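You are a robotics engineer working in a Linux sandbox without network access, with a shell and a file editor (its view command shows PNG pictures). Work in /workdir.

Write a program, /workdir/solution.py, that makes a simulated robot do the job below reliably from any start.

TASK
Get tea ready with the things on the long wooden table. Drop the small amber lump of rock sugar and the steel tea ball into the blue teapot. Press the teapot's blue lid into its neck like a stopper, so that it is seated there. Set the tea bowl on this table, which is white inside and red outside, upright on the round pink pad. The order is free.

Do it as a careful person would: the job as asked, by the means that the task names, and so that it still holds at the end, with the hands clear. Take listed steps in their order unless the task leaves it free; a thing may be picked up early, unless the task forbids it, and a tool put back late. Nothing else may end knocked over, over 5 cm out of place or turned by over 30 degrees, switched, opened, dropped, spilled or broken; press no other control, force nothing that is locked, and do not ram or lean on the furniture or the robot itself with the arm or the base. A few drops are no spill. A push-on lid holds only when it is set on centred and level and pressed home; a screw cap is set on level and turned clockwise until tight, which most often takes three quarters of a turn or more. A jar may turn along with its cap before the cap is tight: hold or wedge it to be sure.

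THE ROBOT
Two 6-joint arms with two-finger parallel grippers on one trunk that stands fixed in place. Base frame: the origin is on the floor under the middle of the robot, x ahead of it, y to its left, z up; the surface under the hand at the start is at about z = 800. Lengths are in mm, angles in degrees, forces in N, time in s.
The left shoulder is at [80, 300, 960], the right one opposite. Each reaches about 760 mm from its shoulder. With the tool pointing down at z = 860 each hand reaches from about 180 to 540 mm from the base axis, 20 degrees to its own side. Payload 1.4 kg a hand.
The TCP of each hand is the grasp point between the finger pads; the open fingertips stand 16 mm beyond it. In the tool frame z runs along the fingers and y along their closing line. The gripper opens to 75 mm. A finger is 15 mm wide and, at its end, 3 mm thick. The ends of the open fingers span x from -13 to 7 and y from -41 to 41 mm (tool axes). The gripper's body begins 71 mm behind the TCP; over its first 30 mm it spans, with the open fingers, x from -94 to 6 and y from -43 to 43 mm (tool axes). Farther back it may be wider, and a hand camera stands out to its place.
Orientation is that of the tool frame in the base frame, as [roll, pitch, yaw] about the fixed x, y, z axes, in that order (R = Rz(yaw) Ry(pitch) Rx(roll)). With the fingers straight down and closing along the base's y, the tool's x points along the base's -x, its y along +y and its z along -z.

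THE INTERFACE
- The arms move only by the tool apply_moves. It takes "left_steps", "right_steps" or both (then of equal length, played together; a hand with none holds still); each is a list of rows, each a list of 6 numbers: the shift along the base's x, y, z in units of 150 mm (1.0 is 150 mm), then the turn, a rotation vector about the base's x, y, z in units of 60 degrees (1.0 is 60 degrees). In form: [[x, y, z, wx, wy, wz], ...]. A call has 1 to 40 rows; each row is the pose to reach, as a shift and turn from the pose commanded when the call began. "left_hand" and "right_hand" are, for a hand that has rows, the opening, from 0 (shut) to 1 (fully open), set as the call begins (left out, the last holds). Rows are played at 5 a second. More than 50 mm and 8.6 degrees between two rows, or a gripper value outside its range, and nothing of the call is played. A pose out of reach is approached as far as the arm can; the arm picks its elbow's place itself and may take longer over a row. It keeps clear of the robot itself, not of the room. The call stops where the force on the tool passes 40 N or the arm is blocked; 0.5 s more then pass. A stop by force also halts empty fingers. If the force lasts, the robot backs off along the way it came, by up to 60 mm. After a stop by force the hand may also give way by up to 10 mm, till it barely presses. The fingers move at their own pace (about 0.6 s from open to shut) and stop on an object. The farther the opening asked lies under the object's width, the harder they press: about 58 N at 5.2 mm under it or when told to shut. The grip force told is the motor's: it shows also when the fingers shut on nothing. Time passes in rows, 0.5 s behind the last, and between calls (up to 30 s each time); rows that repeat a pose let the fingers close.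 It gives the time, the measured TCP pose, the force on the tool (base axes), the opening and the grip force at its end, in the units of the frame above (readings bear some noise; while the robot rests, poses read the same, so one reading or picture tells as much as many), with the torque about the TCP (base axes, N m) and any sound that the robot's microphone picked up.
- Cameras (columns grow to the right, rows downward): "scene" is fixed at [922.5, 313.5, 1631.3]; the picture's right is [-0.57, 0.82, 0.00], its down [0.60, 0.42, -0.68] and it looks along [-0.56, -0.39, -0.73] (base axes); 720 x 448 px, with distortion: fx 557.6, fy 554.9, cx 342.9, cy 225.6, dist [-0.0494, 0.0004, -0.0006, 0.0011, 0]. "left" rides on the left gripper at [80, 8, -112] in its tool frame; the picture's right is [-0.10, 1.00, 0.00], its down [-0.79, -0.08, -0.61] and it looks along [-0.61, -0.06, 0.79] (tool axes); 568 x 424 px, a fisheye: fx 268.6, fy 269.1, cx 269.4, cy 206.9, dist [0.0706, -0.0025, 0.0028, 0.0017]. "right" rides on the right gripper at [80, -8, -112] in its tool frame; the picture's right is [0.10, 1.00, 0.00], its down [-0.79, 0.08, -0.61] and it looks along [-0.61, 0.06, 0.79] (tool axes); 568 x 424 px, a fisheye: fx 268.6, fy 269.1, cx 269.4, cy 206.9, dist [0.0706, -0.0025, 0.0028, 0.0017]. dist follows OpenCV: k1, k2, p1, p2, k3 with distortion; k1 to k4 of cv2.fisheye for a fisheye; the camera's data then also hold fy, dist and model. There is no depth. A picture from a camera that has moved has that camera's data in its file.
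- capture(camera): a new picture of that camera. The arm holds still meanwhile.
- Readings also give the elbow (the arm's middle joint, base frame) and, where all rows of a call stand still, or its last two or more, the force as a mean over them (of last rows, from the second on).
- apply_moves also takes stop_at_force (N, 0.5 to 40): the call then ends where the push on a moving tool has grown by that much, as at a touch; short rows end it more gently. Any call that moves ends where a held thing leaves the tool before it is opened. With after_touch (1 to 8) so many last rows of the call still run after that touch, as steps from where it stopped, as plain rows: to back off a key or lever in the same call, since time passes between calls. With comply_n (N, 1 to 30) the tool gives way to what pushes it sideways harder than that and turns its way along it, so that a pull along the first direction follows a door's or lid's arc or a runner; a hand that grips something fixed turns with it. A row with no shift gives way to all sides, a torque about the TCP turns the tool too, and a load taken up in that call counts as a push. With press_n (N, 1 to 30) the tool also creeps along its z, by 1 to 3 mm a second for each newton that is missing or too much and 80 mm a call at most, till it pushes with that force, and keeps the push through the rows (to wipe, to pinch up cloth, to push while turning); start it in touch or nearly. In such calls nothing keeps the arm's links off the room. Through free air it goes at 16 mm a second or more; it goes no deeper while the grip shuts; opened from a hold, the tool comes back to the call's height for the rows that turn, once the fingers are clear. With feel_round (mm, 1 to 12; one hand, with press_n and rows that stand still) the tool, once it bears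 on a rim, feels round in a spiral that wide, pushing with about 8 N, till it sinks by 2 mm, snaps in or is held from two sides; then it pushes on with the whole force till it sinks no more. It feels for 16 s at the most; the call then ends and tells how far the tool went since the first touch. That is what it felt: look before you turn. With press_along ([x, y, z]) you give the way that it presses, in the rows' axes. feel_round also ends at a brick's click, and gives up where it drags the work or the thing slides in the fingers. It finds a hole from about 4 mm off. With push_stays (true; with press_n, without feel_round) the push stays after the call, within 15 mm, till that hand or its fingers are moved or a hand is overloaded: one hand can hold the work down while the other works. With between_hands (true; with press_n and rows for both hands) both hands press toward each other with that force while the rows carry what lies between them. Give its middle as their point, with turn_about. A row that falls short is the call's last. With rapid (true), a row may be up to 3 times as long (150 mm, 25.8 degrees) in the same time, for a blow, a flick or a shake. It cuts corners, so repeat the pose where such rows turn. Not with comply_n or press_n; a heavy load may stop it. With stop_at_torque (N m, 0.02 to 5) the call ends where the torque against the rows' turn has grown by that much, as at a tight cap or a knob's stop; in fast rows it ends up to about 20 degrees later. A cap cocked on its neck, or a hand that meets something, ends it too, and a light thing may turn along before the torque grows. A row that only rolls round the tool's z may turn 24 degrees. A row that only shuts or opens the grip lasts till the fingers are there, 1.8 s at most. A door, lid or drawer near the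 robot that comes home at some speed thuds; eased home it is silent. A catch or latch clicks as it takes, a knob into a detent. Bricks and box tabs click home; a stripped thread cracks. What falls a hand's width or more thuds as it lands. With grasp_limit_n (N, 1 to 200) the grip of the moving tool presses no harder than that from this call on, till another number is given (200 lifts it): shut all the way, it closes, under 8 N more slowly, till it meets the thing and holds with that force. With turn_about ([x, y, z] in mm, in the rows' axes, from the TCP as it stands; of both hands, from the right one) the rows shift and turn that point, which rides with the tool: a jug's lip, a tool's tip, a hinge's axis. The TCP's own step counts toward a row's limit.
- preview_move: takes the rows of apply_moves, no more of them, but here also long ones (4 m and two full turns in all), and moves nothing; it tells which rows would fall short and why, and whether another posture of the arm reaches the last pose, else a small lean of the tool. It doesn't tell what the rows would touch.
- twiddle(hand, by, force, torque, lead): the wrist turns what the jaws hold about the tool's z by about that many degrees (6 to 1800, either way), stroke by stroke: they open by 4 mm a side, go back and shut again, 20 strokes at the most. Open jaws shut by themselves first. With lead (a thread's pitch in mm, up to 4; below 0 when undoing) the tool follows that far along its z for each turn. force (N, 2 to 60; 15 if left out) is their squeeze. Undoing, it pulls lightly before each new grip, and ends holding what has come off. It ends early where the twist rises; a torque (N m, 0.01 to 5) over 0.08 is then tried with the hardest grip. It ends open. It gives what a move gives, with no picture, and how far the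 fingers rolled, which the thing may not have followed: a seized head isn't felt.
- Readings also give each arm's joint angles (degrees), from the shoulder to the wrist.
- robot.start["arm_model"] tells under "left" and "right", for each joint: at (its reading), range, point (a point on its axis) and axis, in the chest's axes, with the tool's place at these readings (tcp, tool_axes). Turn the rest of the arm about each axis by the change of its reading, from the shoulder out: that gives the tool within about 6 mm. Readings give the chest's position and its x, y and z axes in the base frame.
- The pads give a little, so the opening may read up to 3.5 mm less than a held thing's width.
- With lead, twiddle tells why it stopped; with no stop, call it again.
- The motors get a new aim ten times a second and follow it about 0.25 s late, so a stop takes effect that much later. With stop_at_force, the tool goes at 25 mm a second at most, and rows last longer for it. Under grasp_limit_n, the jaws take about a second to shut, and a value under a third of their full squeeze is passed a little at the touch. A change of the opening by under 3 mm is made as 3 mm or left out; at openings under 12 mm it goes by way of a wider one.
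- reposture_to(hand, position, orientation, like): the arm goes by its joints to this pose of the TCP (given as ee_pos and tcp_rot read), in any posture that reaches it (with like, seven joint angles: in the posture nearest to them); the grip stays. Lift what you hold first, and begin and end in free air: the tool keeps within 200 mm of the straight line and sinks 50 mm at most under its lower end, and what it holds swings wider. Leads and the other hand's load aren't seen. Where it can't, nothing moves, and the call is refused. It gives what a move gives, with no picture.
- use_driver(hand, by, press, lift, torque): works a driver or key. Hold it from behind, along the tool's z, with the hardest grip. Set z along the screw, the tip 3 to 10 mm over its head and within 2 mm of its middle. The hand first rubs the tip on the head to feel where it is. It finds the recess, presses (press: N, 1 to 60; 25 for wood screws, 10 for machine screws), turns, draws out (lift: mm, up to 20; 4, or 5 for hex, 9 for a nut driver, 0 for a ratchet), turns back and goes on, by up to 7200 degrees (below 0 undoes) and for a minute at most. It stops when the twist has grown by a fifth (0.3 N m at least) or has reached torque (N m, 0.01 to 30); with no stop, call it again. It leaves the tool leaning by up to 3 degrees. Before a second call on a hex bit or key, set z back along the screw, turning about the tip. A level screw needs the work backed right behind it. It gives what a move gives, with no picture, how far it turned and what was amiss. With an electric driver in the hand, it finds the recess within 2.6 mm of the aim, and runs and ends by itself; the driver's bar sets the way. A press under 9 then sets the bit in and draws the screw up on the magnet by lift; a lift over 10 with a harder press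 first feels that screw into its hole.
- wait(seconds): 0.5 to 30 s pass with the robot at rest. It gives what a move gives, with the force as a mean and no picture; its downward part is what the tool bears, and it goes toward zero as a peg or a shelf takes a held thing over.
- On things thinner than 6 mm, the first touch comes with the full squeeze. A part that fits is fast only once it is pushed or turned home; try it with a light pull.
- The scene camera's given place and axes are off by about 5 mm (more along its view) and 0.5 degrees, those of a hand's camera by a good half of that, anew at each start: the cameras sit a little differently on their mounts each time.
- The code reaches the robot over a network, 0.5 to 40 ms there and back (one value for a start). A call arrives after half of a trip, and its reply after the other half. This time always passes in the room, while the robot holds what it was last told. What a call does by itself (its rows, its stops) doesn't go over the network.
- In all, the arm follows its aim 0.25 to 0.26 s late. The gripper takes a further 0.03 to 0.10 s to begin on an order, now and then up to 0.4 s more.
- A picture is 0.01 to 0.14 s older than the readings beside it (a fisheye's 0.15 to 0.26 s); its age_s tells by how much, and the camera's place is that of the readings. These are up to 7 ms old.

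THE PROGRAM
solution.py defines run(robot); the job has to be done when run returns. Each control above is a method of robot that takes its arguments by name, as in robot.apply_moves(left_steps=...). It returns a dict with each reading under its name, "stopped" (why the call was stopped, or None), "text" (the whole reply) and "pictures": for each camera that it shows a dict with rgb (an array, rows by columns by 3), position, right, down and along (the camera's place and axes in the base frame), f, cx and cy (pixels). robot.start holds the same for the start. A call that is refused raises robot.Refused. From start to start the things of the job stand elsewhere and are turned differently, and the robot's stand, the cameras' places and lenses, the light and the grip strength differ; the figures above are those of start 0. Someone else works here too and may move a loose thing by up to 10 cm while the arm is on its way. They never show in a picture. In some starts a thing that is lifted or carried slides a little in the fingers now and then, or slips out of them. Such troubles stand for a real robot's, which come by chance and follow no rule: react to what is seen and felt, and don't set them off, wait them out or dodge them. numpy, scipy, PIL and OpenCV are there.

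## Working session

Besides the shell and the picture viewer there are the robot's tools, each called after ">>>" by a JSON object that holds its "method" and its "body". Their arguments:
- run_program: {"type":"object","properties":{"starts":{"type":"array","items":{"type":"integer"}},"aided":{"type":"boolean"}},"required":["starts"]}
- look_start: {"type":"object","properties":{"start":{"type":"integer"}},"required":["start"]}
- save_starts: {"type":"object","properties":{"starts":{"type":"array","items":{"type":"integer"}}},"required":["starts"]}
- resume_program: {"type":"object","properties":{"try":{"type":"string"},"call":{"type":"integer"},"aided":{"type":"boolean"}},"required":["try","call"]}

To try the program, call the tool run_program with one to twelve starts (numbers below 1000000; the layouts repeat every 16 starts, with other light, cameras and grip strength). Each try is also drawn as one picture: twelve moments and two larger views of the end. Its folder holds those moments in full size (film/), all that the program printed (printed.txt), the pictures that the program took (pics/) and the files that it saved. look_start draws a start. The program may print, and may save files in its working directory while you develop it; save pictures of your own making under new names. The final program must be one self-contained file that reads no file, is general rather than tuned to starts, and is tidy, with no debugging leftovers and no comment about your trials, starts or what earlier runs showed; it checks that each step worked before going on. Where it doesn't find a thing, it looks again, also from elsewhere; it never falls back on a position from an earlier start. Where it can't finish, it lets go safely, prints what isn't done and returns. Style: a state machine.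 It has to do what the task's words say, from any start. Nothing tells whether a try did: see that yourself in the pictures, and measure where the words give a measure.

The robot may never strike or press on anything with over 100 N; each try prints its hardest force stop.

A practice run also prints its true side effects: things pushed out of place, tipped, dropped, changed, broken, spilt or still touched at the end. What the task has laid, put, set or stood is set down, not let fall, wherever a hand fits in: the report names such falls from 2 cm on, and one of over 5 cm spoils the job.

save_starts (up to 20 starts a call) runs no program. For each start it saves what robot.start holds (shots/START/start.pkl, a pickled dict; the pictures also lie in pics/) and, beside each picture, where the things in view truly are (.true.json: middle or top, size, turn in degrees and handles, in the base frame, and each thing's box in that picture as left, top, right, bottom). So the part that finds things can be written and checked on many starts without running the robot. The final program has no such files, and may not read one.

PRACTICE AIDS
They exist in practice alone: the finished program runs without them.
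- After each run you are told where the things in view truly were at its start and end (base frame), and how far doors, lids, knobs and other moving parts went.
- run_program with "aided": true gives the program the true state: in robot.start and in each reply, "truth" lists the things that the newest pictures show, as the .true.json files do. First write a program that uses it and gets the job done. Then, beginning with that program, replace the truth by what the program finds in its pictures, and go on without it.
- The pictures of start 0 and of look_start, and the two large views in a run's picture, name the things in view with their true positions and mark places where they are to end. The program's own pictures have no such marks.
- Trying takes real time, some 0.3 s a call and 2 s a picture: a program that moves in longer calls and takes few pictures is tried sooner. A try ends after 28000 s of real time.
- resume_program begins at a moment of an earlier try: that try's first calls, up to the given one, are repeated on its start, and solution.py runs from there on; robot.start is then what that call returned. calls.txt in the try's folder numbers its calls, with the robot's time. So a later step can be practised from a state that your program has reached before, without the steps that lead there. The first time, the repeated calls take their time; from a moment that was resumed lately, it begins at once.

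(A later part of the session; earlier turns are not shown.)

View /workdir/runs/022_start28/film.png

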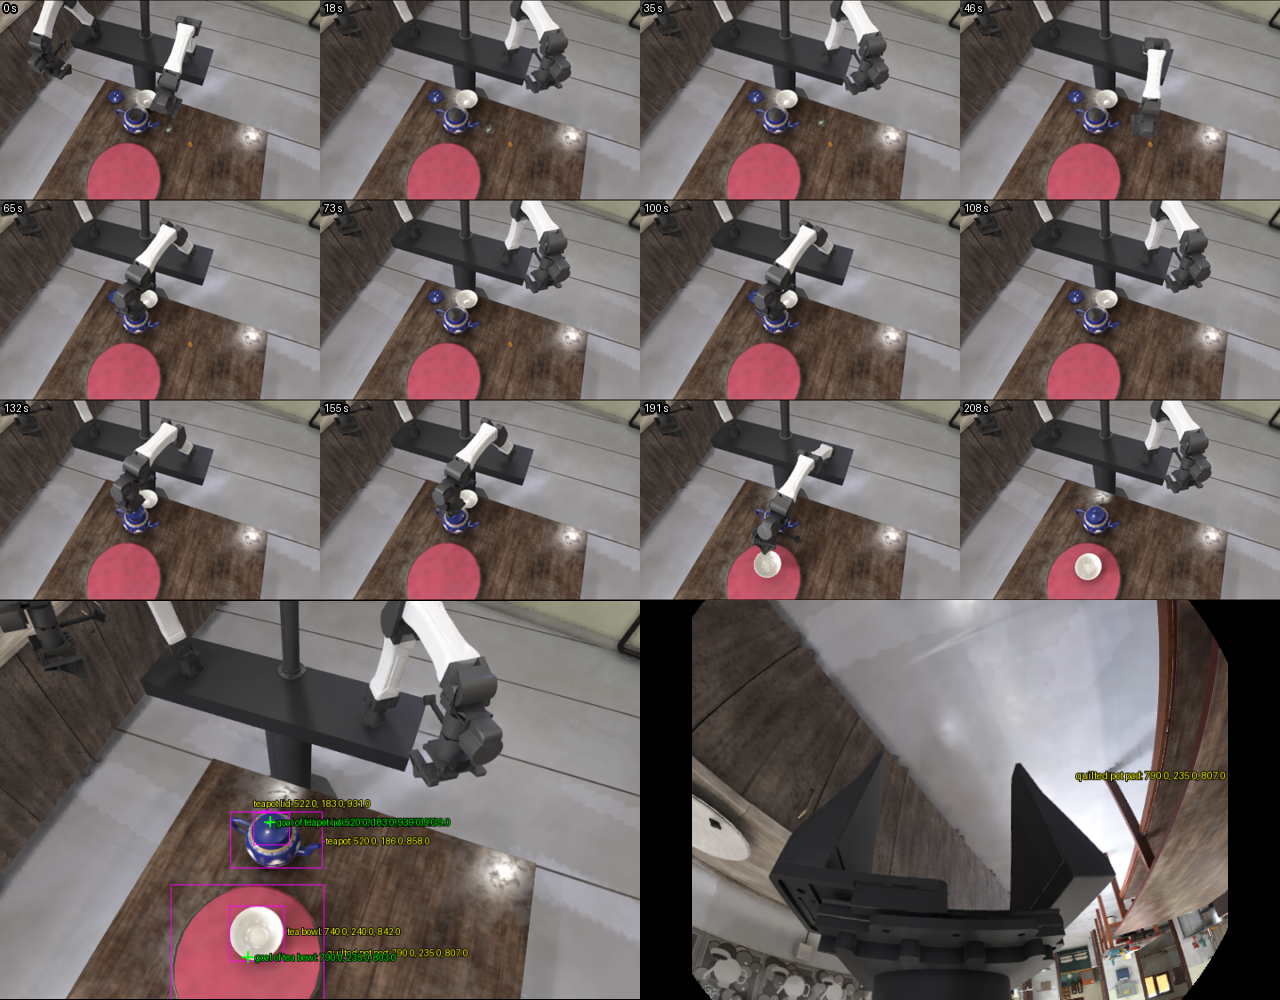

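```bash
cd /workdir && wc -l src/* && cat dev/build.sh && cat dev/tail.py
```

```text
  222 src/a_geom.py
  141 src/b_view.py
  261 src/c_atlas.py
  206 src/d_things.py
  123 src/e_arm.py
  146 src/f_world.py
  133 src/g_plan.py
  285 src/h_machine.py
 1517 total
#!/bin/bash
cd /workdir; if [ "$1" = final ]; then cat src/[a-z]_*.py > solution.py; else cat src/[a-z]_*.py dev/tail.py > solution.py; fi; python3 -m py_compile solution.py && wc -l solution.py

# ---- dev only ----
import pickle as _pk, traceback as _tb, time as _time
np.set_printoptions(suppress=True,linewidth=200,precision=1)
import builtins as _b
_T=[]
def print(*a):
    l=' '.join(str(x) for x in a); _T.append(l)
    if _LIVE[0]: _b.print(l)
    elif not l.startswith((' ','#')): _b.print(_n(),l.replace('; the commanded pose is now the measured one','')[:150])
_LIVE=[False]
def _strip(o):
    o=dict(o)
    if 'pictures' in o: o['pictures']={c:{k:v for k,v in p.items() if k!='rgb'} for c,p in o['pictures'].items()}
    return o
class Rec:
    def __init__(s,robot):
        s.r=robot; s.log=[('start',{},_strip(robot.start))]; s.start=robot.start; s.Refused=robot.Refused
    def __getattr__(s,n):
        f=getattr(s.r,n)
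        def g(**k):
            o=f(**k); s.log.append((n,k,_strip(o)))
            extra=[l[:260] for l in o.get('text','').split('\n') if l.strip() and not l.startswith(('left_','right_','time','chest','stops so far')) and 'joints allow' not in l and not l.startswith('stopped in row')]
            if n!='capture' and (o.get('stopped') or extra): print('  #%d'%(len(s.log)-1),'!!',o.get('stopped'),extra)
            return o
        return g
_R=[None]
def _n(): return '#%d'%(len(_R[0].log)-1)
def _wrap(cls,name,post=None,pre=None):
    if not hasattr(cls,name): return
    f=getattr(cls,name)
    def g(self,*a,**k):
        c=pre(self,*a,**k) if pre else None
        r=f(self,*a,**k)
        if post: post(self,r,c,*a,**k)
        return r
    g.__name__=name; setattr(cls,name,g)
for _s in ('survey','choose','fetch','carry','drop','confirm_drop','seat','set_down','recover','search','press','park'):
    _wrap(TeaMaker,_s,pre=lambda self,*a,_s=_s,**k: print(_n(),'STATE',_s,self.thing and self.thing.name))
_last={'c':[],'all':[]}
_wrap(Thing,'search',post=lambda self,r,c,*a,**k: _last.update(peaks=r))
_wrap(Thing,'fit',post=lambda self,r,c,*a,**k: _last['all'].append(r[1]))
for _c in (Lump,Thing): _wrap(_c,'refine',post=lambda self,r,c,*a,**k: _last['c'].append(r))
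def _loc(self,r,c,t,views,*a,**k):
    sc=([None] if c is not None else [])+[p[1] for p in _last['peaks']]
    print('  ',_n(),'locate',t.name,len(views),r,t.pose.p if r else '',(t.pose.p-c.p) if r and c is not None else '',
          ' '.join('(%s %.2f %.1f%s)'%('K' if p is None else '%.2f'%p,f[1],f[2],'' if r and length(f[0].p-t.pose.p)<5 else ' @%d,%d'%tuple(f[0].p[:2])) for p,f in zip(sc,_last['c']) if f[1]>.25 or not r or p is None))
_wrap(World,'locate',pre=lambda self,t,*a,**k: (_last.update(c=[]),t.pose)[1],post=_loc)
_wrap(World,'measure_load',pre=lambda self,arm,*a,**k: arm.held,post=lambda self,r,c,arm,*a,**k: print('  ',_n(),'load',r,c.step_to(arm.held),'at',(arm.pose@arm.held).p,'tilt %.1f'%angle_between((arm.pose@arm.held).R[:,2],UP),'fits',' '.join('%.2f'%f for f in _last['all'][-5:])) if arm.load in (self.lid,self.bowl) else None)
_wrap(Atlas,'add',pre=lambda self,v,l,q: l.true_pose(q)@l.mount,post=lambda self,r,c,v,l,q: print('  ',_n(),'look',r,c.step_to(v.pose)) if r<60 or length(c.step_to(v.pose)[:3])>3 else None)
_wrap(Arm,'grip',post=lambda self,r,c,g,**k: print('  ',_n(),'grip',self.side,g,'->',self.gap,self.reply[self.side+'_finger_force'],self.pose.p,'lean %.0f'%angle_between(self.pose.R[:,2],-UP)))
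_wrap(Arm,'settle',post=lambda self,r,c,g,*a,**k: print('  ',_n(),'settled',self.pose.step_to(g)) if length(self.pose.step_to(g)[:3])>2.5 else None)
_wrap(Arm,'exert',pre=lambda self,f:self.pose,post=lambda self,r,c,f: print('  ',_n(),'exert',f,'felt',r,'moved',c.step_to(self.pose)))
_wrap(Teapot,'is_covered',post=lambda self,r,c,v: print('  ',_n(),'covered',r))
def run(robot):
    cv2.setNumThreads(1)
    _LIVE[0]=type(robot).__name__=='Replay'; _R[0]=Rec(robot); _R.append(TeaMaker(_R[0]))
    try: _R[-1].run()
    finally:
        print('END calls',len(_R[0].log),'cpu %.0f'%_time.process_time(),'MB',__import__('resource').getrusage(0).ru_maxrss//1024)
        if type(robot).__name__!='Replay': _pk.dump(_R[0].log,open('log.pkl','wb')); open('trace.txt','w').write('\n'.join(_T)+'\n')
```

```bash
cd /workdir && cat src/a_geom.py src/b_view.py src/c_atlas.py
```

```text
"""Get tea ready: sugar and tea ball into the teapot, lid pressed home, bowl onto the pad.

The arms' readings are off by degrees, so each hand picture is matched to the wood grain of the
table, which gives the hand's true pose.  Things are found by their outlines, poses are chosen for
reach and clearance, and a state machine does and checks one step after the other.
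Lengths are in mm, angles in degrees, forces in N.
"""
import itertools
from collections import Counter
from dataclasses import dataclass

import cv2
import numpy as np
from scipy.spatial.transform import Rotation

TABLE = 800.0
SIDES = ("left", "right")
UP = np.array([0.0, 0.0, 1.0])
DOWN = np.diag([-1.0, 1.0, -1.0])
FULL_GAP = 75.0


class Setback(Exception):
    """A step did not go as planned; the state machine looks again and tries anew."""


# ---------------------------------------------------------------------------------------------
# Geometry
# ---------------------------------------------------------------------------------------------

def turn(vector):
    """Rotation matrices for rotation vectors."""
    return Rotation.from_rotvec(np.array(vector, float), degrees=True).as_matrix()


def turn_of(matrix):
    """Rotation vectors for rotation matrices."""
    return Rotation.from_matrix(matrix).as_rotvec(degrees=True)


def about(axis, angles):
    """Rotation matrices about the x (0), y (1) or z (2) axis."""
    return turn(np.multiply.outer(angles, np.eye(3)[axis]))


def length(v):
    return np.linalg.norm(v, axis=-1)


def apart(a, b):
    """The distance between places, seen from above."""
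    return length((a - b)[..., :2])


def unit(v):
    return v / (length(v)[..., None] + 1e-12)


def angle_between(a, b):
    return np.degrees(np.arccos(np.clip(np.sum(unit(a) * unit(b), -1), -1, 1)))


def ramp(x, low, high):
    return np.clip((x - low) / (high - low), 0, 1)


def circle(count):
    """Unit vectors round the z axis."""
    a = np.arange(count) * 2 * np.pi / count
    return np.stack([np.cos(a), np.sin(a), 0 * a], -1)


def box(xs, ys, zs):
    return np.array(list(itertools.product(xs, ys, zs)), float)


def filled(corners):
    """The corners of a convex body, and points on the lines between them."""
    between = [a + t * (b - a) for a, b in itertools.combinations(corners, 2) for t in (.25, .5, .75)]
    return np.unique(np.round(np.vstack([corners, between]), 1), axis=0)


@dataclass
class Pose:
    """A position and an orientation, or a stack of them."""
    p: np.ndarray
    R: np.ndarray

    def __matmul__(self, other):
        return Pose(self.p + (self.R @ other.p[..., None])[..., 0], self.R @ other.R)

    def __getitem__(self, index):
        return Pose(self.p[index], self.R[index])

    def inverse(self):
        return Pose(-self.R.T @ self.p, self.R.T)

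    def place(self, points):
        """Points of this frame in the outer frame."""
        points = np.asarray(points, float)
        if points.ndim == 1:
            return self.p + self.R @ points
        return self.p[..., None, :] + points @ np.swapaxes(self.R, -1, -2)

    def shifted(self, shift):
        return Pose(self.p + shift, self.R)

    def backed(self, distance):
        """The pose drawn back along its own z."""
        return self.shifted(-distance * self.R[..., 2])

    def levelled(self):
        return Pose(self.p, turn(np.degrees(np.cross(self.R[:, 2], UP))) @ self.R)

    def moved(self, step):
        """The pose after a shift (step[:3]) and a turn about its own point (step[3:])."""
        return Pose(self.p + step[:3], turn(step[3:]) @ self.R)

    def step_to(self, other):
        return np.r_[other.p - self.p, turn_of(other.R @ self.R.T)]


def facing(azimuth, lean, roll=0.0):
    """The tool's orientation with the fingers leaning from straight down toward an azimuth."""
    return about(2, azimuth) @ about(1, -lean) @ about(2, roll) @ DOWN


def hand_parts(gap):
    """Convex parts of a gripper in the tool frame: two fingers, body, wrist, camera, its stalk."""
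    half = gap / 2
    finger = np.array([[6.5, half, 16], [0, half, 16], [6.5, half + 3, 16], [0, half + 3, 16],
                       [6.5, half, -60], [-62, half, -60], [6.5, half + 25, -60], [-62, half + 25, -60]])
    wide = max(half + 25, 45)
    return [filled(part) for part in (
        finger, finger * [1, -1, 1], box((-94, 7), (-wide, wide), (-58, -101)),
        np.vstack([box((-78, -10), (-34, 34), (-101,)), box((-125, -5), (-60, 60), (-140, -265))]),
        box((64, 100), (-26, 26), (-100, -140)),
        np.vstack([box((-15,), (-12, 12), (-115, -160)), box((75,), (-18, 18), (-115, -150))]))]


# ---------------------------------------------------------------------------------------------
# Kinematics
# ---------------------------------------------------------------------------------------------

class Chain:
    """One arm's joints: azimuth, shoulder, elbow bend, wrist pitch, wrist yaw and roll."""

    LOW = np.array([-140.0, -80.0, 0.0, -74.0, -88.0, -118.0])
    HIGH = np.array([140.0, 118.0, 161.0, 101.5, 88.0, 118.0])
    MASSES = (1.4, 1.0, 0.8, 0.7)

    def __init__(self, start, side):
        model = start["arm_model"][side]
        points = np.array(model["point"]) + start["chest position"]
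        tcp = np.array(model["tcp"]) + start["chest position"]
        tool = np.array(model["tool_axes"])
        root, shoulder, _, elbow, pitch, yaw, roll = points
        wrist = roll + tool[2] * ((yaw - roll) @ tool[2])
        self.root = np.array([root[0], root[1], shoulder[2]])
        self.offset = length((shoulder - root)[:2])
        self.links = (length(elbow - shoulder), length(pitch - elbow), length(wrist - pitch))
        self.tcp = tool @ (tcp - wrist)

    def skeleton(self, q):
        """The tool's pose, and a point on each joint's axis, and those axes."""
        swing = about(2, q[0])
        frames = [swing @ about(1, a) for a in np.cumsum(q[1:4])]
        points = [self.root, self.root + swing[:, 0] * self.offset]
        for frame, link in zip(frames, self.links):
            points.append(points[-1] + frame[:, 2] * link)
        R = frames[2] @ about(0, q[4]) @ about(2, q[5])
        axes = [UP] + [swing[:, 1]] * 3 + [frames[2][:, 0], R[:, 2]]
        return Pose(points[-1] + R @ self.tcp, R), np.array(points + points[-1:]), np.array(axes)

    def forward(self, q):
        return self.skeleton(q)[0]

    def inverse(self, pose, least_bend=None):
        """Joint angles for a pose or a stack of poses.

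        Out of reach the elbow's bend comes out below 0, or with least_bend the tool falls short.
        """
        wrist = pose.p - pose.R @ self.tcp - self.root
        azimuth = np.degrees(np.arctan2(wrist[..., 1], wrist[..., 0]))
        local = about(2, -azimuth) @ pose.R
        z = local[..., 2]
        pitch = np.degrees(np.arctan2(z[..., 0], z[..., 2])) % 360
        yaw = -np.degrees(np.arcsin(np.clip(z[..., 1], -1, 1)))
        rest = about(0, -yaw) @ about(1, -pitch) @ local
        roll = np.degrees(np.arctan2(rest[..., 1, 0], rest[..., 0, 0]))
        upper, fore, last = self.links
        out = length(wrist[..., :2]) - self.offset - last * np.sin(np.radians(pitch))
        high = wrist[..., 2] - last * np.cos(np.radians(pitch))
        cosine = (out ** 2 + high ** 2 - upper ** 2 - fore ** 2) / (2 * upper * fore)
        if least_bend:
            cosine = np.minimum(cosine, np.cos(np.radians(least_bend)))
        bend = np.arccos(np.clip(cosine, -1, 1))
        shoulder = np.degrees(np.arctan2(out, high)
                              - np.arctan2(fore * np.sin(bend), upper + fore * np.cos(bend)))
        bend = np.degrees(bend) - 100 * np.maximum(cosine - 1, 0)
        return np.stack([azimuth, shoulder, bend, pitch - shoulder - bend, yaw, roll], -1)

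    def confined(self, q):
        return np.clip(q, self.LOW + 1, self.HIGH - 1)

    def slack(self, q):
        """How far the joints are from their ends; a straight elbow counts as such an end."""
        room = np.minimum(q - self.LOW, self.HIGH - q)
        room[..., 2] = np.minimum((q[..., 2] - 8) / 2.5, self.HIGH[2] - q[..., 2])
        return room.min(-1)

    def weight_torques(self, q):
        """About what the arm's own weight puts on each joint, in N m."""
        tool, points, axes = self.skeleton(q)
        centres = (points[1:3].mean(0), points[2:4].mean(0), points[4], tool.place([-35, 0, -90]))
        torques = np.zeros(6)
        for last, mass, centre in zip((1, 2, 4, 5), self.MASSES, centres):
            lever = np.cross(centre - points[:last + 1], -UP)
            torques[:last + 1] += 9.81e-3 * mass * np.sum(lever * axes[:last + 1], -1)
        return torques


# ---------------------------------------------------------------------------------------------
# Pictures
# ---------------------------------------------------------------------------------------------

def sample(image, uv):
    """The image's values at pixel positions; 0 outside it."""
    flat = np.asarray(uv, np.float32).reshape(-1, 2)
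    count = len(flat)
    padded = np.resize(flat, (count // 1024 + 1, 1024, 2)) if count else np.zeros((1, 1, 2), np.float32)
    return cv2.remap(image, padded, None, cv2.INTER_LINEAR).ravel()[:count].reshape(uv.shape[:-1])


class View:
    """A picture, its camera, and which of its pixels the robot leaves clear."""

    def __init__(self, picture):
        self.rgb = np.asarray(picture["rgb"], np.float32)
        axes = np.array([picture["right"], picture["down"], picture["along"]], float).T
        self.given = Pose(np.array(picture["position"], float), turn(turn_of(axes)))
        self.pose = self.given
        self.focal = np.array([picture["f"], picture.get("fy", picture["f"])])
        self.centre = np.array([picture["cx"], picture["cy"]])
        self.dist = np.array(picture.get("dist", np.zeros(5)), float)
        self.fisheye = picture.get("model") == "fisheye"
        self.clear = np.zeros(self.rgb.shape[:2], np.float32)
        self.clear[2:-2, 2:-2] = 1
        if self.fisheye:
            rows, columns = np.indices(self.clear.shape)
            self.clear[np.hypot(columns - self.centre[0], rows - self.centre[1]) > 1.13 * self.focal[0]] = 0
        self.maps = {}

    def project(self, points, pose=None):
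        pose = pose or self.pose
        x, y, z = np.moveaxis((points - pose.p) @ pose.R, -1, 0)
        k = self.dist
        if self.fisheye:
            r = np.hypot(x, y) + 1e-9
            angle = np.minimum(np.arctan2(r, z), 1.45)
            s = angle * angle
            gain = angle * (1 + s * (k[0] + s * (k[1] + s * (k[2] + s * k[3])))) / r
            u, v = x * gain, y * gain
        else:
            z = np.maximum(z, 0.6 * np.hypot(x, y) + 1e-6)
            x, y = x / z, y / z
            s = x * x + y * y
            gain = 1 + s * (k[0] + s * (k[1] + s * k[4]))
            u = x * gain + 2 * k[2] * x * y + k[3] * (s + 2 * x * x)
            v = y * gain + 2 * k[3] * x * y + k[2] * (s + 2 * y * y)
        return np.stack([u, v], -1) * self.focal + self.centre

    def pixel_size(self, points):
        """The width of a pixel at these points."""
        return length(points - self.pose.p) / self.focal[0]

    def without(self, bodies, clear=None, border=3):
        """The clear pixels, less those that show any of these convex bodies."""
        clear = (self.clear if clear is None else clear).copy()
        for points in bodies:
            if ((points - self.pose.p) @ self.pose.R[:, 2]).max() > 0:
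                hull = cv2.convexHull(np.round(self.project(points)).astype(np.int32))
                cv2.fillConvexPoly(clear, hull, 0)
                cv2.polylines(clear, [hull], True, 0, 2 * border + 1)
        return clear

    def logs(self):
        """Logarithms of red over green, blue over green, and of the brightness."""
        if "logs" not in self.maps:
            r, g, b = np.moveaxis(np.log(cv2.GaussianBlur(self.rgb, (0, 0), 1.1) + 4), -1, 0)
            self.maps["logs"] = (r - g, b - g, (r + g + b) / 3)
        return self.maps["logs"]

    def likeness(self, colour):
        """How much each pixel looks like the colour; a step of 1 is a full edge."""
        if colour not in self.maps:
            red, blue, light = self.logs()
            self.maps[colour] = np.float32({
                "blue": lambda: ramp(blue - red, -0.03, 0.3),
                "pink": lambda: ramp(red, 0.38, 0.55) * ramp(blue, -0.2, -0.05),
                "amber": lambda: ramp(-blue, 0.3, 0.55) * ramp(red, 0.08, 0.2) * ramp(-red, -0.75, -0.6),
                "white": lambda: np.maximum(light - np.abs(red) - np.abs(blue), 3.9) / 0.8,
                "steel": lambda: ramp(-red - 0.6 * blue, -0.13, 0.08),
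                "finger": lambda: -(red - blue) / 0.25 - light / 0.8,
            }[colour]())
        return self.maps[colour]

    def contrast(self, colour):
        """A linear mix of the channels that falls by about 1 from the colour to the table."""
        if (colour,) not in self.maps:
            mix = {"blue": (-1 / 60, 0, 1 / 60), "pink": (1 / 80, -1 / 80, 0), "white": (0, 0, 1 / 80),
                   "unblue": (1 / 60, 0, -1 / 60), "amber": (1 / 90, 1 / 90, -1 / 45)}.get(colour)
            self.maps[colour,] = (self.likeness(colour) if mix is None else
                                  cv2.GaussianBlur(self.rgb @ np.float32(mix), (0, 0), 0.7))
        return self.maps[colour,]


def outward(uv):
    """Outward normals of closed outlines whose points run against the clock, seen from the camera."""
    tangent = unit(np.roll(uv, -1, -2) - np.roll(uv, 1, -2))
    return np.stack([-tangent[..., 1], tangent[..., 0]], -1)


def find_edges(image, clear, uv, normals, reach):
    """For each point, the offset along its normal to where the image falls most, and that fall."""
    offsets = np.arange(-reach - 1.5, reach + 1.51, 0.5)
    line = uv[:, None] + normals[:, None] * offsets[:, None]
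    profile, free = sample(image, line), sample(clear, line) > 0.99
    fall = (profile[:, :-4] - profile[:, 4:]) * (free[:, :-4] & free[:, 4:])
    offsets = offsets[2:-2]
    best = np.argmax((fall * (1 - 0.4 * (offsets / (reach + 1)) ** 2))[:, 1:-1], 1) + 1
    rows = np.arange(len(uv))
    before, peak, after = fall[rows, best - 1], fall[rows, best], fall[rows, best + 1]
    fine = np.clip(0.25 * (before - after) / np.minimum(before - 2 * peak + after, -1e-6), -0.5, 0.5)
    return offsets[best] + fine, peak * (peak >= np.maximum(before, after))


def fit_edges(predict, spread, reaches, tolerance=1.5, weakest=0.1):
    """Fit a model's parameters, which start at 0 with this spread, to edges in pictures.

    predict(x) lists (image, clear, points, normals, usable) for each outline.  Returns the
    parameters, the share of the usable points that lie on an edge, and how many were usable.
    """
    spread = np.array(spread, float)
    x = np.zeros(len(spread))
    for reach in reaches:
        outlines = predict(x)
        uv, normals = (np.vstack([o[i] for o in outlines]) for i in (2, 3))
        usable = np.concatenate([o[4] & (sample(o[1], o[2]) > 0.99) for o in outlines])
        offset, fall = np.hstack([find_edges(*o[:4], reach) for o in outlines])
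        slopes = np.stack([np.sum((np.vstack([o[2] for o in predict(x + d)]) - uv) * normals, -1)
                           for d in 0.02 * np.diag(spread)], -1) / 0.02
        trust = usable * ramp(fall, weakest / 2, weakest * 2) / 0.8 ** 2
        step = np.zeros(len(x))
        for scale in np.geomspace(reach, max(0.5, reach / 6), 6):
            weight = trust / (1 + ((offset - slopes @ step) / scale) ** 2)
            step = np.linalg.solve((slopes.T * weight) @ slopes + np.eye(len(x)),
                                   (slopes.T * weight) @ offset - x / spread)
        x = x + step * spread
    on_edge = usable & (fall > weakest) & (np.abs(offset - slopes @ step) < tolerance)
    return x, on_edge.sum() / max(usable.sum(), 1), int(usable.sum())


# ---------------------------------------------------------------------------------------------
# The hands' true poses, from the table's grain
# ---------------------------------------------------------------------------------------------

FINGER_OUTLINE = np.array([[-42.5, -0.2, -38.0], [-14.0, -0.2, 0.0], [1.0, -0.2, 15.5], [4.8, -0.2, 16.0],
                           [4.8, 3.0, 16.0], [6.0, 4.9, -5.0], [6.0, 18.7, -42.0]])


def fit_mount(views, mount, gap):
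    """The camera's pose in the tool frame, from the outlines of the open fingers."""
    ends = FINGER_OUTLINE + [0, gap / 2, 0]
    line = np.vstack([np.linspace(a, b, int(length(b - a) / 2) + 1, endpoint=False)
                      for a, b in zip(ends, ends[1:])])
    usable = np.r_[False, np.ones(len(line) - 2, bool), False]

    def predict(x):
        outlines = [views[0].project(points, mount.moved(x)) for points in (line[::-1], line * [1, -1, 1])]
        return [(view.contrast("finger"), np.ones_like(view.clear), uv, outward(uv), usable)
                for view in views for uv in outlines]

    x, share, _ = fit_edges(predict, [2.0] * 3 + [0.2] * 3, (14, 8, 4, 3), weakest=0.2)
    return mount.moved(x) if share > 0.3 else mount


class Linkage:
    """How an arm's true joints differ from the read ones: by offsets and by sag under weight."""

    SPREAD = np.array([1.0, 1.0, 1.0, 2.5, 2.5, 2.5, 0.06, 0.1, 0.4, 0.4, 1.0, 1.0, 2.0])

    def __init__(self, chain, mount):
        self.chain, self.mount = chain, mount
        self.errors = np.zeros(len(self.SPREAD))
        self.anchor = None

    def bend(self, q):
        return self.errors[:6] + np.r_[0, self.errors[6:10] * self.chain.weight_torques(q)[1:5], 0]

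    def modelled(self, q):
        return self.chain.forward(q + self.bend(q)).shifted(self.errors[10:])

    def slopes(self, q):
        """How the camera's pose changes with the errors."""
        tool, points, axes = self.chain.skeleton(q + self.bend(q))
        joints = np.vstack([np.radians(np.cross(axes, tool.place(self.mount.p) - points)).T, axes.T])
        return np.hstack([joints, (joints * self.chain.weight_torques(q))[:, 1:5], np.eye(6)[:, :3]])

    def rest(self, q):
        """What the last picture showed beyond the model; it fades with the distance from there."""
        if self.anchor is None:
            return np.zeros(6)
        return self.anchor[1] * np.exp(-np.sum((q - self.anchor[0]) ** 2) / 40.0 ** 2)

    def true_pose(self, q):
        return self.modelled(q).moved(self.rest(q))

    def rough_joints(self, poses):
        """About the joint readings for each of a stack of poses."""
        q = self.chain.inverse(poses)
        return q - self.bend(q[np.argmax(self.chain.slack(q))])

    def joints(self, pose):
        """The joint readings at which the tool truly has this pose, or is as near to it as it gets."""
        q = self.chain.inverse(pose, 12)
        for _ in range(2):
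            q = self.chain.inverse(pose.moved(-self.rest(q)).shifted(-self.errors[10:]), 12) - self.bend(q)
        return self.chain.confined(q)


def table_slopes(eye, points):
    """How the places that a camera sees on the table change with its pose."""
    ray = points - eye
    motions = np.concatenate([np.broadcast_to(np.eye(3), (len(ray), 3, 3)),
                              np.radians(np.cross(np.eye(3), ray[:, None]))], 1)
    return np.swapaxes(motions[..., :2] - motions[..., 2:] * (ray[:, :2] / ray[:, 2:])[:, None], 1, 2)


class Grain:
    """The wood grain in a view, laid out on the table's plane."""

    CORNER, CELL, SHAPE = np.array([190.0, -720.0]), 1.5, (512, 960)

    def __init__(self, view):
        self.view, self.pose = view, view.pose
        points = self.points(np.moveaxis(np.indices(np.array(self.SHAPE) // 4), 0, -1) * 4 + 1.5)
        uv = view.project(points)
        blur = view.pixel_size(points) * length(points - view.pose.p) / max(view.pose.p[2] - TABLE, 1)
        red, blue, light = view.logs()
        usable = (sample(view.clear, uv) > 0.99) & (blur < 6)
        woody = usable & (np.abs(sample(red, uv) - 0.24) < 0.16) & (np.abs(sample(blue, uv) + 0.2) < 0.25)
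        usual = [np.median(sample(m, uv[woody])) if woody.any() else 9 for m in (red, blue, light)]
        wood = np.uint8((np.abs(red - usual[0]) < 0.17) & (np.abs(blue - usual[1]) < 0.25)
                        & (np.abs(light - usual[2] + 0.1) < 0.8))
        wood = cv2.erode(cv2.morphologyEx(wood, cv2.MORPH_CLOSE, np.ones((3, 3))), np.ones((7, 7)))
        uv = cv2.resize(np.float32(uv), self.SHAPE[::-1])
        mask = np.float32(cv2.remap(wood * view.clear, uv, None, cv2.INTER_NEAREST)
                          * cv2.resize(np.float32(usable), self.SHAPE[::-1]) > 0.99)

        def smooth(image, cells):
            return (cv2.GaussianBlur(image * mask, (0, 0), cells)
                    / (cv2.GaussianBlur(mask, (0, 0), cells) + 1e-4))

        shade = cv2.remap(light, uv, None, cv2.INTER_LINEAR)
        detail = smooth(shade, 0.7) - smooth(shade, 6)
        self.texture = np.float16(mask * detail / np.sqrt(smooth(detail ** 2, 8) + 1e-4))
        self.mask = mask > 0

    def points(self, cells):
        return np.concatenate([self.CORNER + cells * self.CELL, np.full_like(cells[..., :1], TABLE)], -1)

    def now(self, points):
        """Where these points of the layout lie by the view's present pose."""
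        pose = self.view.pose
        ray = (points - self.pose.p) @ self.pose.R @ pose.R.T
        return pose.p + ray * (TABLE - pose.p[2]) / np.minimum(ray[:, 2:], -1)

    def compare(self, other, shrink, half, reach):
        """Places on the table, and how well the grain there fits the other's for each small shift."""
        mine, theirs, both = (cv2.resize(np.float32(a), None, fx=1 / shrink, fy=1 / shrink,
                                         interpolation=cv2.INTER_AREA)
                              for a in (self.texture, other.texture, self.mask & other.mask))
        shared = cv2.blur(both, (2 * half + 1,) * 2)
        edge = half + reach
        cells = [(i, j) for i in range(edge, mine.shape[0] - edge, half)
                 for j in range(edge, mine.shape[1] - edge, half) if shared[i, j] > 0.65]
        fits = [cv2.matchTemplate(theirs[i - edge:i + edge + 1, j - edge:j + edge + 1],
                                  mine[i - half:i + half + 1, j - half:j + half + 1], cv2.TM_CCORR_NORMED)
                for i, j in cells]
        return (self.points((np.reshape(cells, (-1, 2)) + 0.5) * shrink - 0.5),
                np.reshape(fits, (-1, 2 * reach + 1, 2 * reach + 1)))

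    def matches(self, other):
        """Pairs of places that show the same grain, and the uncertainty of each along x and y."""
        reach, found = 4, []
        for point, fit in zip(*self.compare(other, 1, 13, reach)):
            i, j = np.unravel_index(fit.argmax(), fit.shape)
            if fit[i, j] > 0.5 and 0 < min(i, j) and max(i, j) < 2 * reach:
                before, after = fit[[i - 1, i], [j, j - 1]], fit[[i + 1, i], [j, j + 1]]
                sharpness = 2 * fit[i, j] - before - after + 1e-4
                shift = (np.array([i, j]) - reach + 0.5 * (after - before) / sharpness) * self.CELL
                doubt = self.CELL * np.sqrt((1.02 - fit[i, j]) / sharpness / 8) + 0.4
                found.append(np.r_[point, point[:2] + shift, TABLE, doubt])
        return np.split(np.reshape(found, (-1, 8)), (3, 6), 1)


class Atlas:
    """A running estimate of all the cameras' poses and of both arms' errors."""

    SCENE_SPREAD = np.array([4.0] * 3 + [0.4] * 3)
    MODEL_SPREAD = np.array([1.3] * 3 + [0.3] * 3)
    FIRST_KEPT, MOST_KEPT = 7, 20

    def __init__(self, scene, linkages):
        self.scene, self.linkages = scene, linkages
        self.grains = [Grain(scene)]
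        self.first = len(Linkage.SPREAD) * len(linkages)
        self.information = np.diag(np.r_[np.tile(Linkage.SPREAD, len(linkages)), self.SCENE_SPREAD] ** -2)
        self.random = np.random.default_rng(0)

    def columns(self, index):
        return self.first + 6 * index + np.arange(6)

    def shift(self, step):
        for linkage, part in zip(self.linkages, np.split(step[:self.first], len(self.linkages))):
            linkage.errors = linkage.errors + part
        for grain, part in zip(self.grains, step[self.first:].reshape(-1, 6)):
            grain.view.pose = grain.view.pose.moved(part)

    def equations(self, linkage, q, pairs, scale):
        """Normal equations for the newest view, and how many of its matches agree with them."""
        view, own = self.grains[-1].view, self.columns(len(self.grains) - 1)
        size = len(Linkage.SPREAD)
        miss = (linkage.modelled(q) @ linkage.mount).step_to(view.pose)
        terms = [(np.r_[own, self.linkages.index(linkage) * size + np.arange(size)],
                  np.hstack([np.eye(6), -linkage.slopes(q)]), miss, self.MODEL_SPREAD ** -2)]
        agreeing = 0
        for index, mine, theirs, doubt in pairs:
            other = self.grains[index]
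            a, b = self.grains[-1].now(mine), other.now(theirs)
            miss = (a - b)[:, :2]
            off = length(miss / doubt)
            slopes = np.concatenate([table_slopes(view.pose.p, b), -table_slopes(other.view.pose.p, b)], -1)
            weight = 0.3 / doubt ** 2 / (1 + (off[:, None] / scale) ** 2)
            terms.append((np.r_[own, self.columns(index)], slopes.reshape(-1, 12), miss.ravel(), weight.ravel()))
            agreeing += np.sum(off < 1.5)
        matrix, pull = np.zeros_like(self.information), np.zeros(len(self.information))
        for columns, slopes, miss, weight in terms:
            matrix[np.ix_(columns, columns)] += (slopes.T * weight) @ slopes
            pull[columns] -= (slopes.T * weight) @ miss
        return matrix, pull, agreeing

    def neighbours(self):
        """The scene's grain and the earlier ones that share most of the newest."""
        newest = self.grains[-1].mask[::8, ::8]
        shared = [np.sum(newest & grain.mask[::8, ::8]) for grain in self.grains[1:-1]]
        return [0] + [i + 1 for i in np.argsort(shared)[::-1][:3] if shared[i] > 20]

    def rough_step(self, covariance):
        """The change of the newest view's pose, within its uncertainty, at which its grain fits best."""
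        grain, reach, cell = self.grains[-1], 15, 2 * Grain.CELL
        places, fits = (np.concatenate(part) for part in zip(
            *(grain.compare(self.grains[i], 2, 10, reach) for i in self.neighbours())))
        if len(places) < 4:
            return np.zeros(6)
        sheet = np.float32(np.pad(np.maximum(fits, 0) ** 2, ((0, 0), (1, 1), (1, 1)))).reshape(-1, 2 * reach + 3)
        slopes, prior = table_slopes(grain.pose.p, places) / cell, np.linalg.inv(covariance)
        mean, spread = np.zeros(6), 1.5 * covariance
        for count in (4000, 1500, 1000, 600, 600, 600):
            steps = self.random.multivariate_normal(mean, spread, count)
            cells = (np.float32(steps) @ np.float32(slopes).reshape(-1, 6).T).reshape(count, -1, 2)
            cells = np.clip(cells, -reach - 1, reach + 1) + reach + 1
            cells[..., 0] += np.arange(len(places)) * (2 * reach + 3)
            score = sample(sheet, cells[..., ::-1]).sum(1) - 0.08 * np.sum(steps @ prior * steps, 1)
            best = steps[np.argsort(score)[-25:]]
            mean, spread = best[-8:].mean(0), 1.2 * np.cov(best.T) + 1e-4 * np.eye(6)
        return mean

    def settle(self, linkage, q, pairs, drift):
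        """Solve with these matches; drift sums up how far the estimate has moved."""
        for scale in (4, 2, 1, 1):
            matrix, pull, agreeing = self.equations(linkage, q, pairs, scale)
            step = np.linalg.solve(self.information + matrix, pull - self.information @ drift)
            self.shift(step)
            drift += step
        return matrix, agreeing

    def make_room(self):
        """Keep the first and the latest views only, with what the others have told."""
        for grain in self.grains:
            grain.view.maps.clear()
        if len(self.grains) >= self.MOST_KEPT:
            gone = self.columns(self.FIRST_KEPT)
            told = self.information[gone]
            reduced = self.information - told.T @ np.linalg.solve(told[:, gone], told)
            self.information = np.delete(np.delete(reduced, gone, 0), gone, 1)
            del self.grains[self.FIRST_KEPT]

    def add(self, view, linkage, q):
        """Give a hand camera's view its true pose.  Returns how many matches bear it out."""
        self.make_room()
        view.pose = linkage.modelled(q) @ linkage.mount
        self.information = np.pad(self.information, (0, 6))
        self.grains.append(Grain(view))
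        matrix = self.equations(linkage, q, [], 1)[0]
        covariance = np.linalg.inv(self.information + matrix)[-6:, -6:]
        drift = np.zeros(len(self.information))
        for _ in range(3):
            step = self.rough_step(covariance)
            view.pose = view.pose.moved(step)
            self.grains[-1] = Grain(view)
            if length(step[:3]) + 4 * length(step[3:]) < 6:
                break
        pairs = [(i, *self.grains[-1].matches(self.grains[i])) for i in self.neighbours()]
        matrix, agreeing = self.settle(linkage, q, pairs, drift)
        if agreeing < max(8, 0.4 * sum(len(pair[1]) for pair in pairs)):
            matrix, agreeing = self.settle(linkage, q, [], drift)
        self.information += matrix
        self.grains[-1] = Grain(view)
        linkage.anchor = (q, linkage.modelled(q).step_to(view.pose @ linkage.mount.inverse()))
        return agreeing
```

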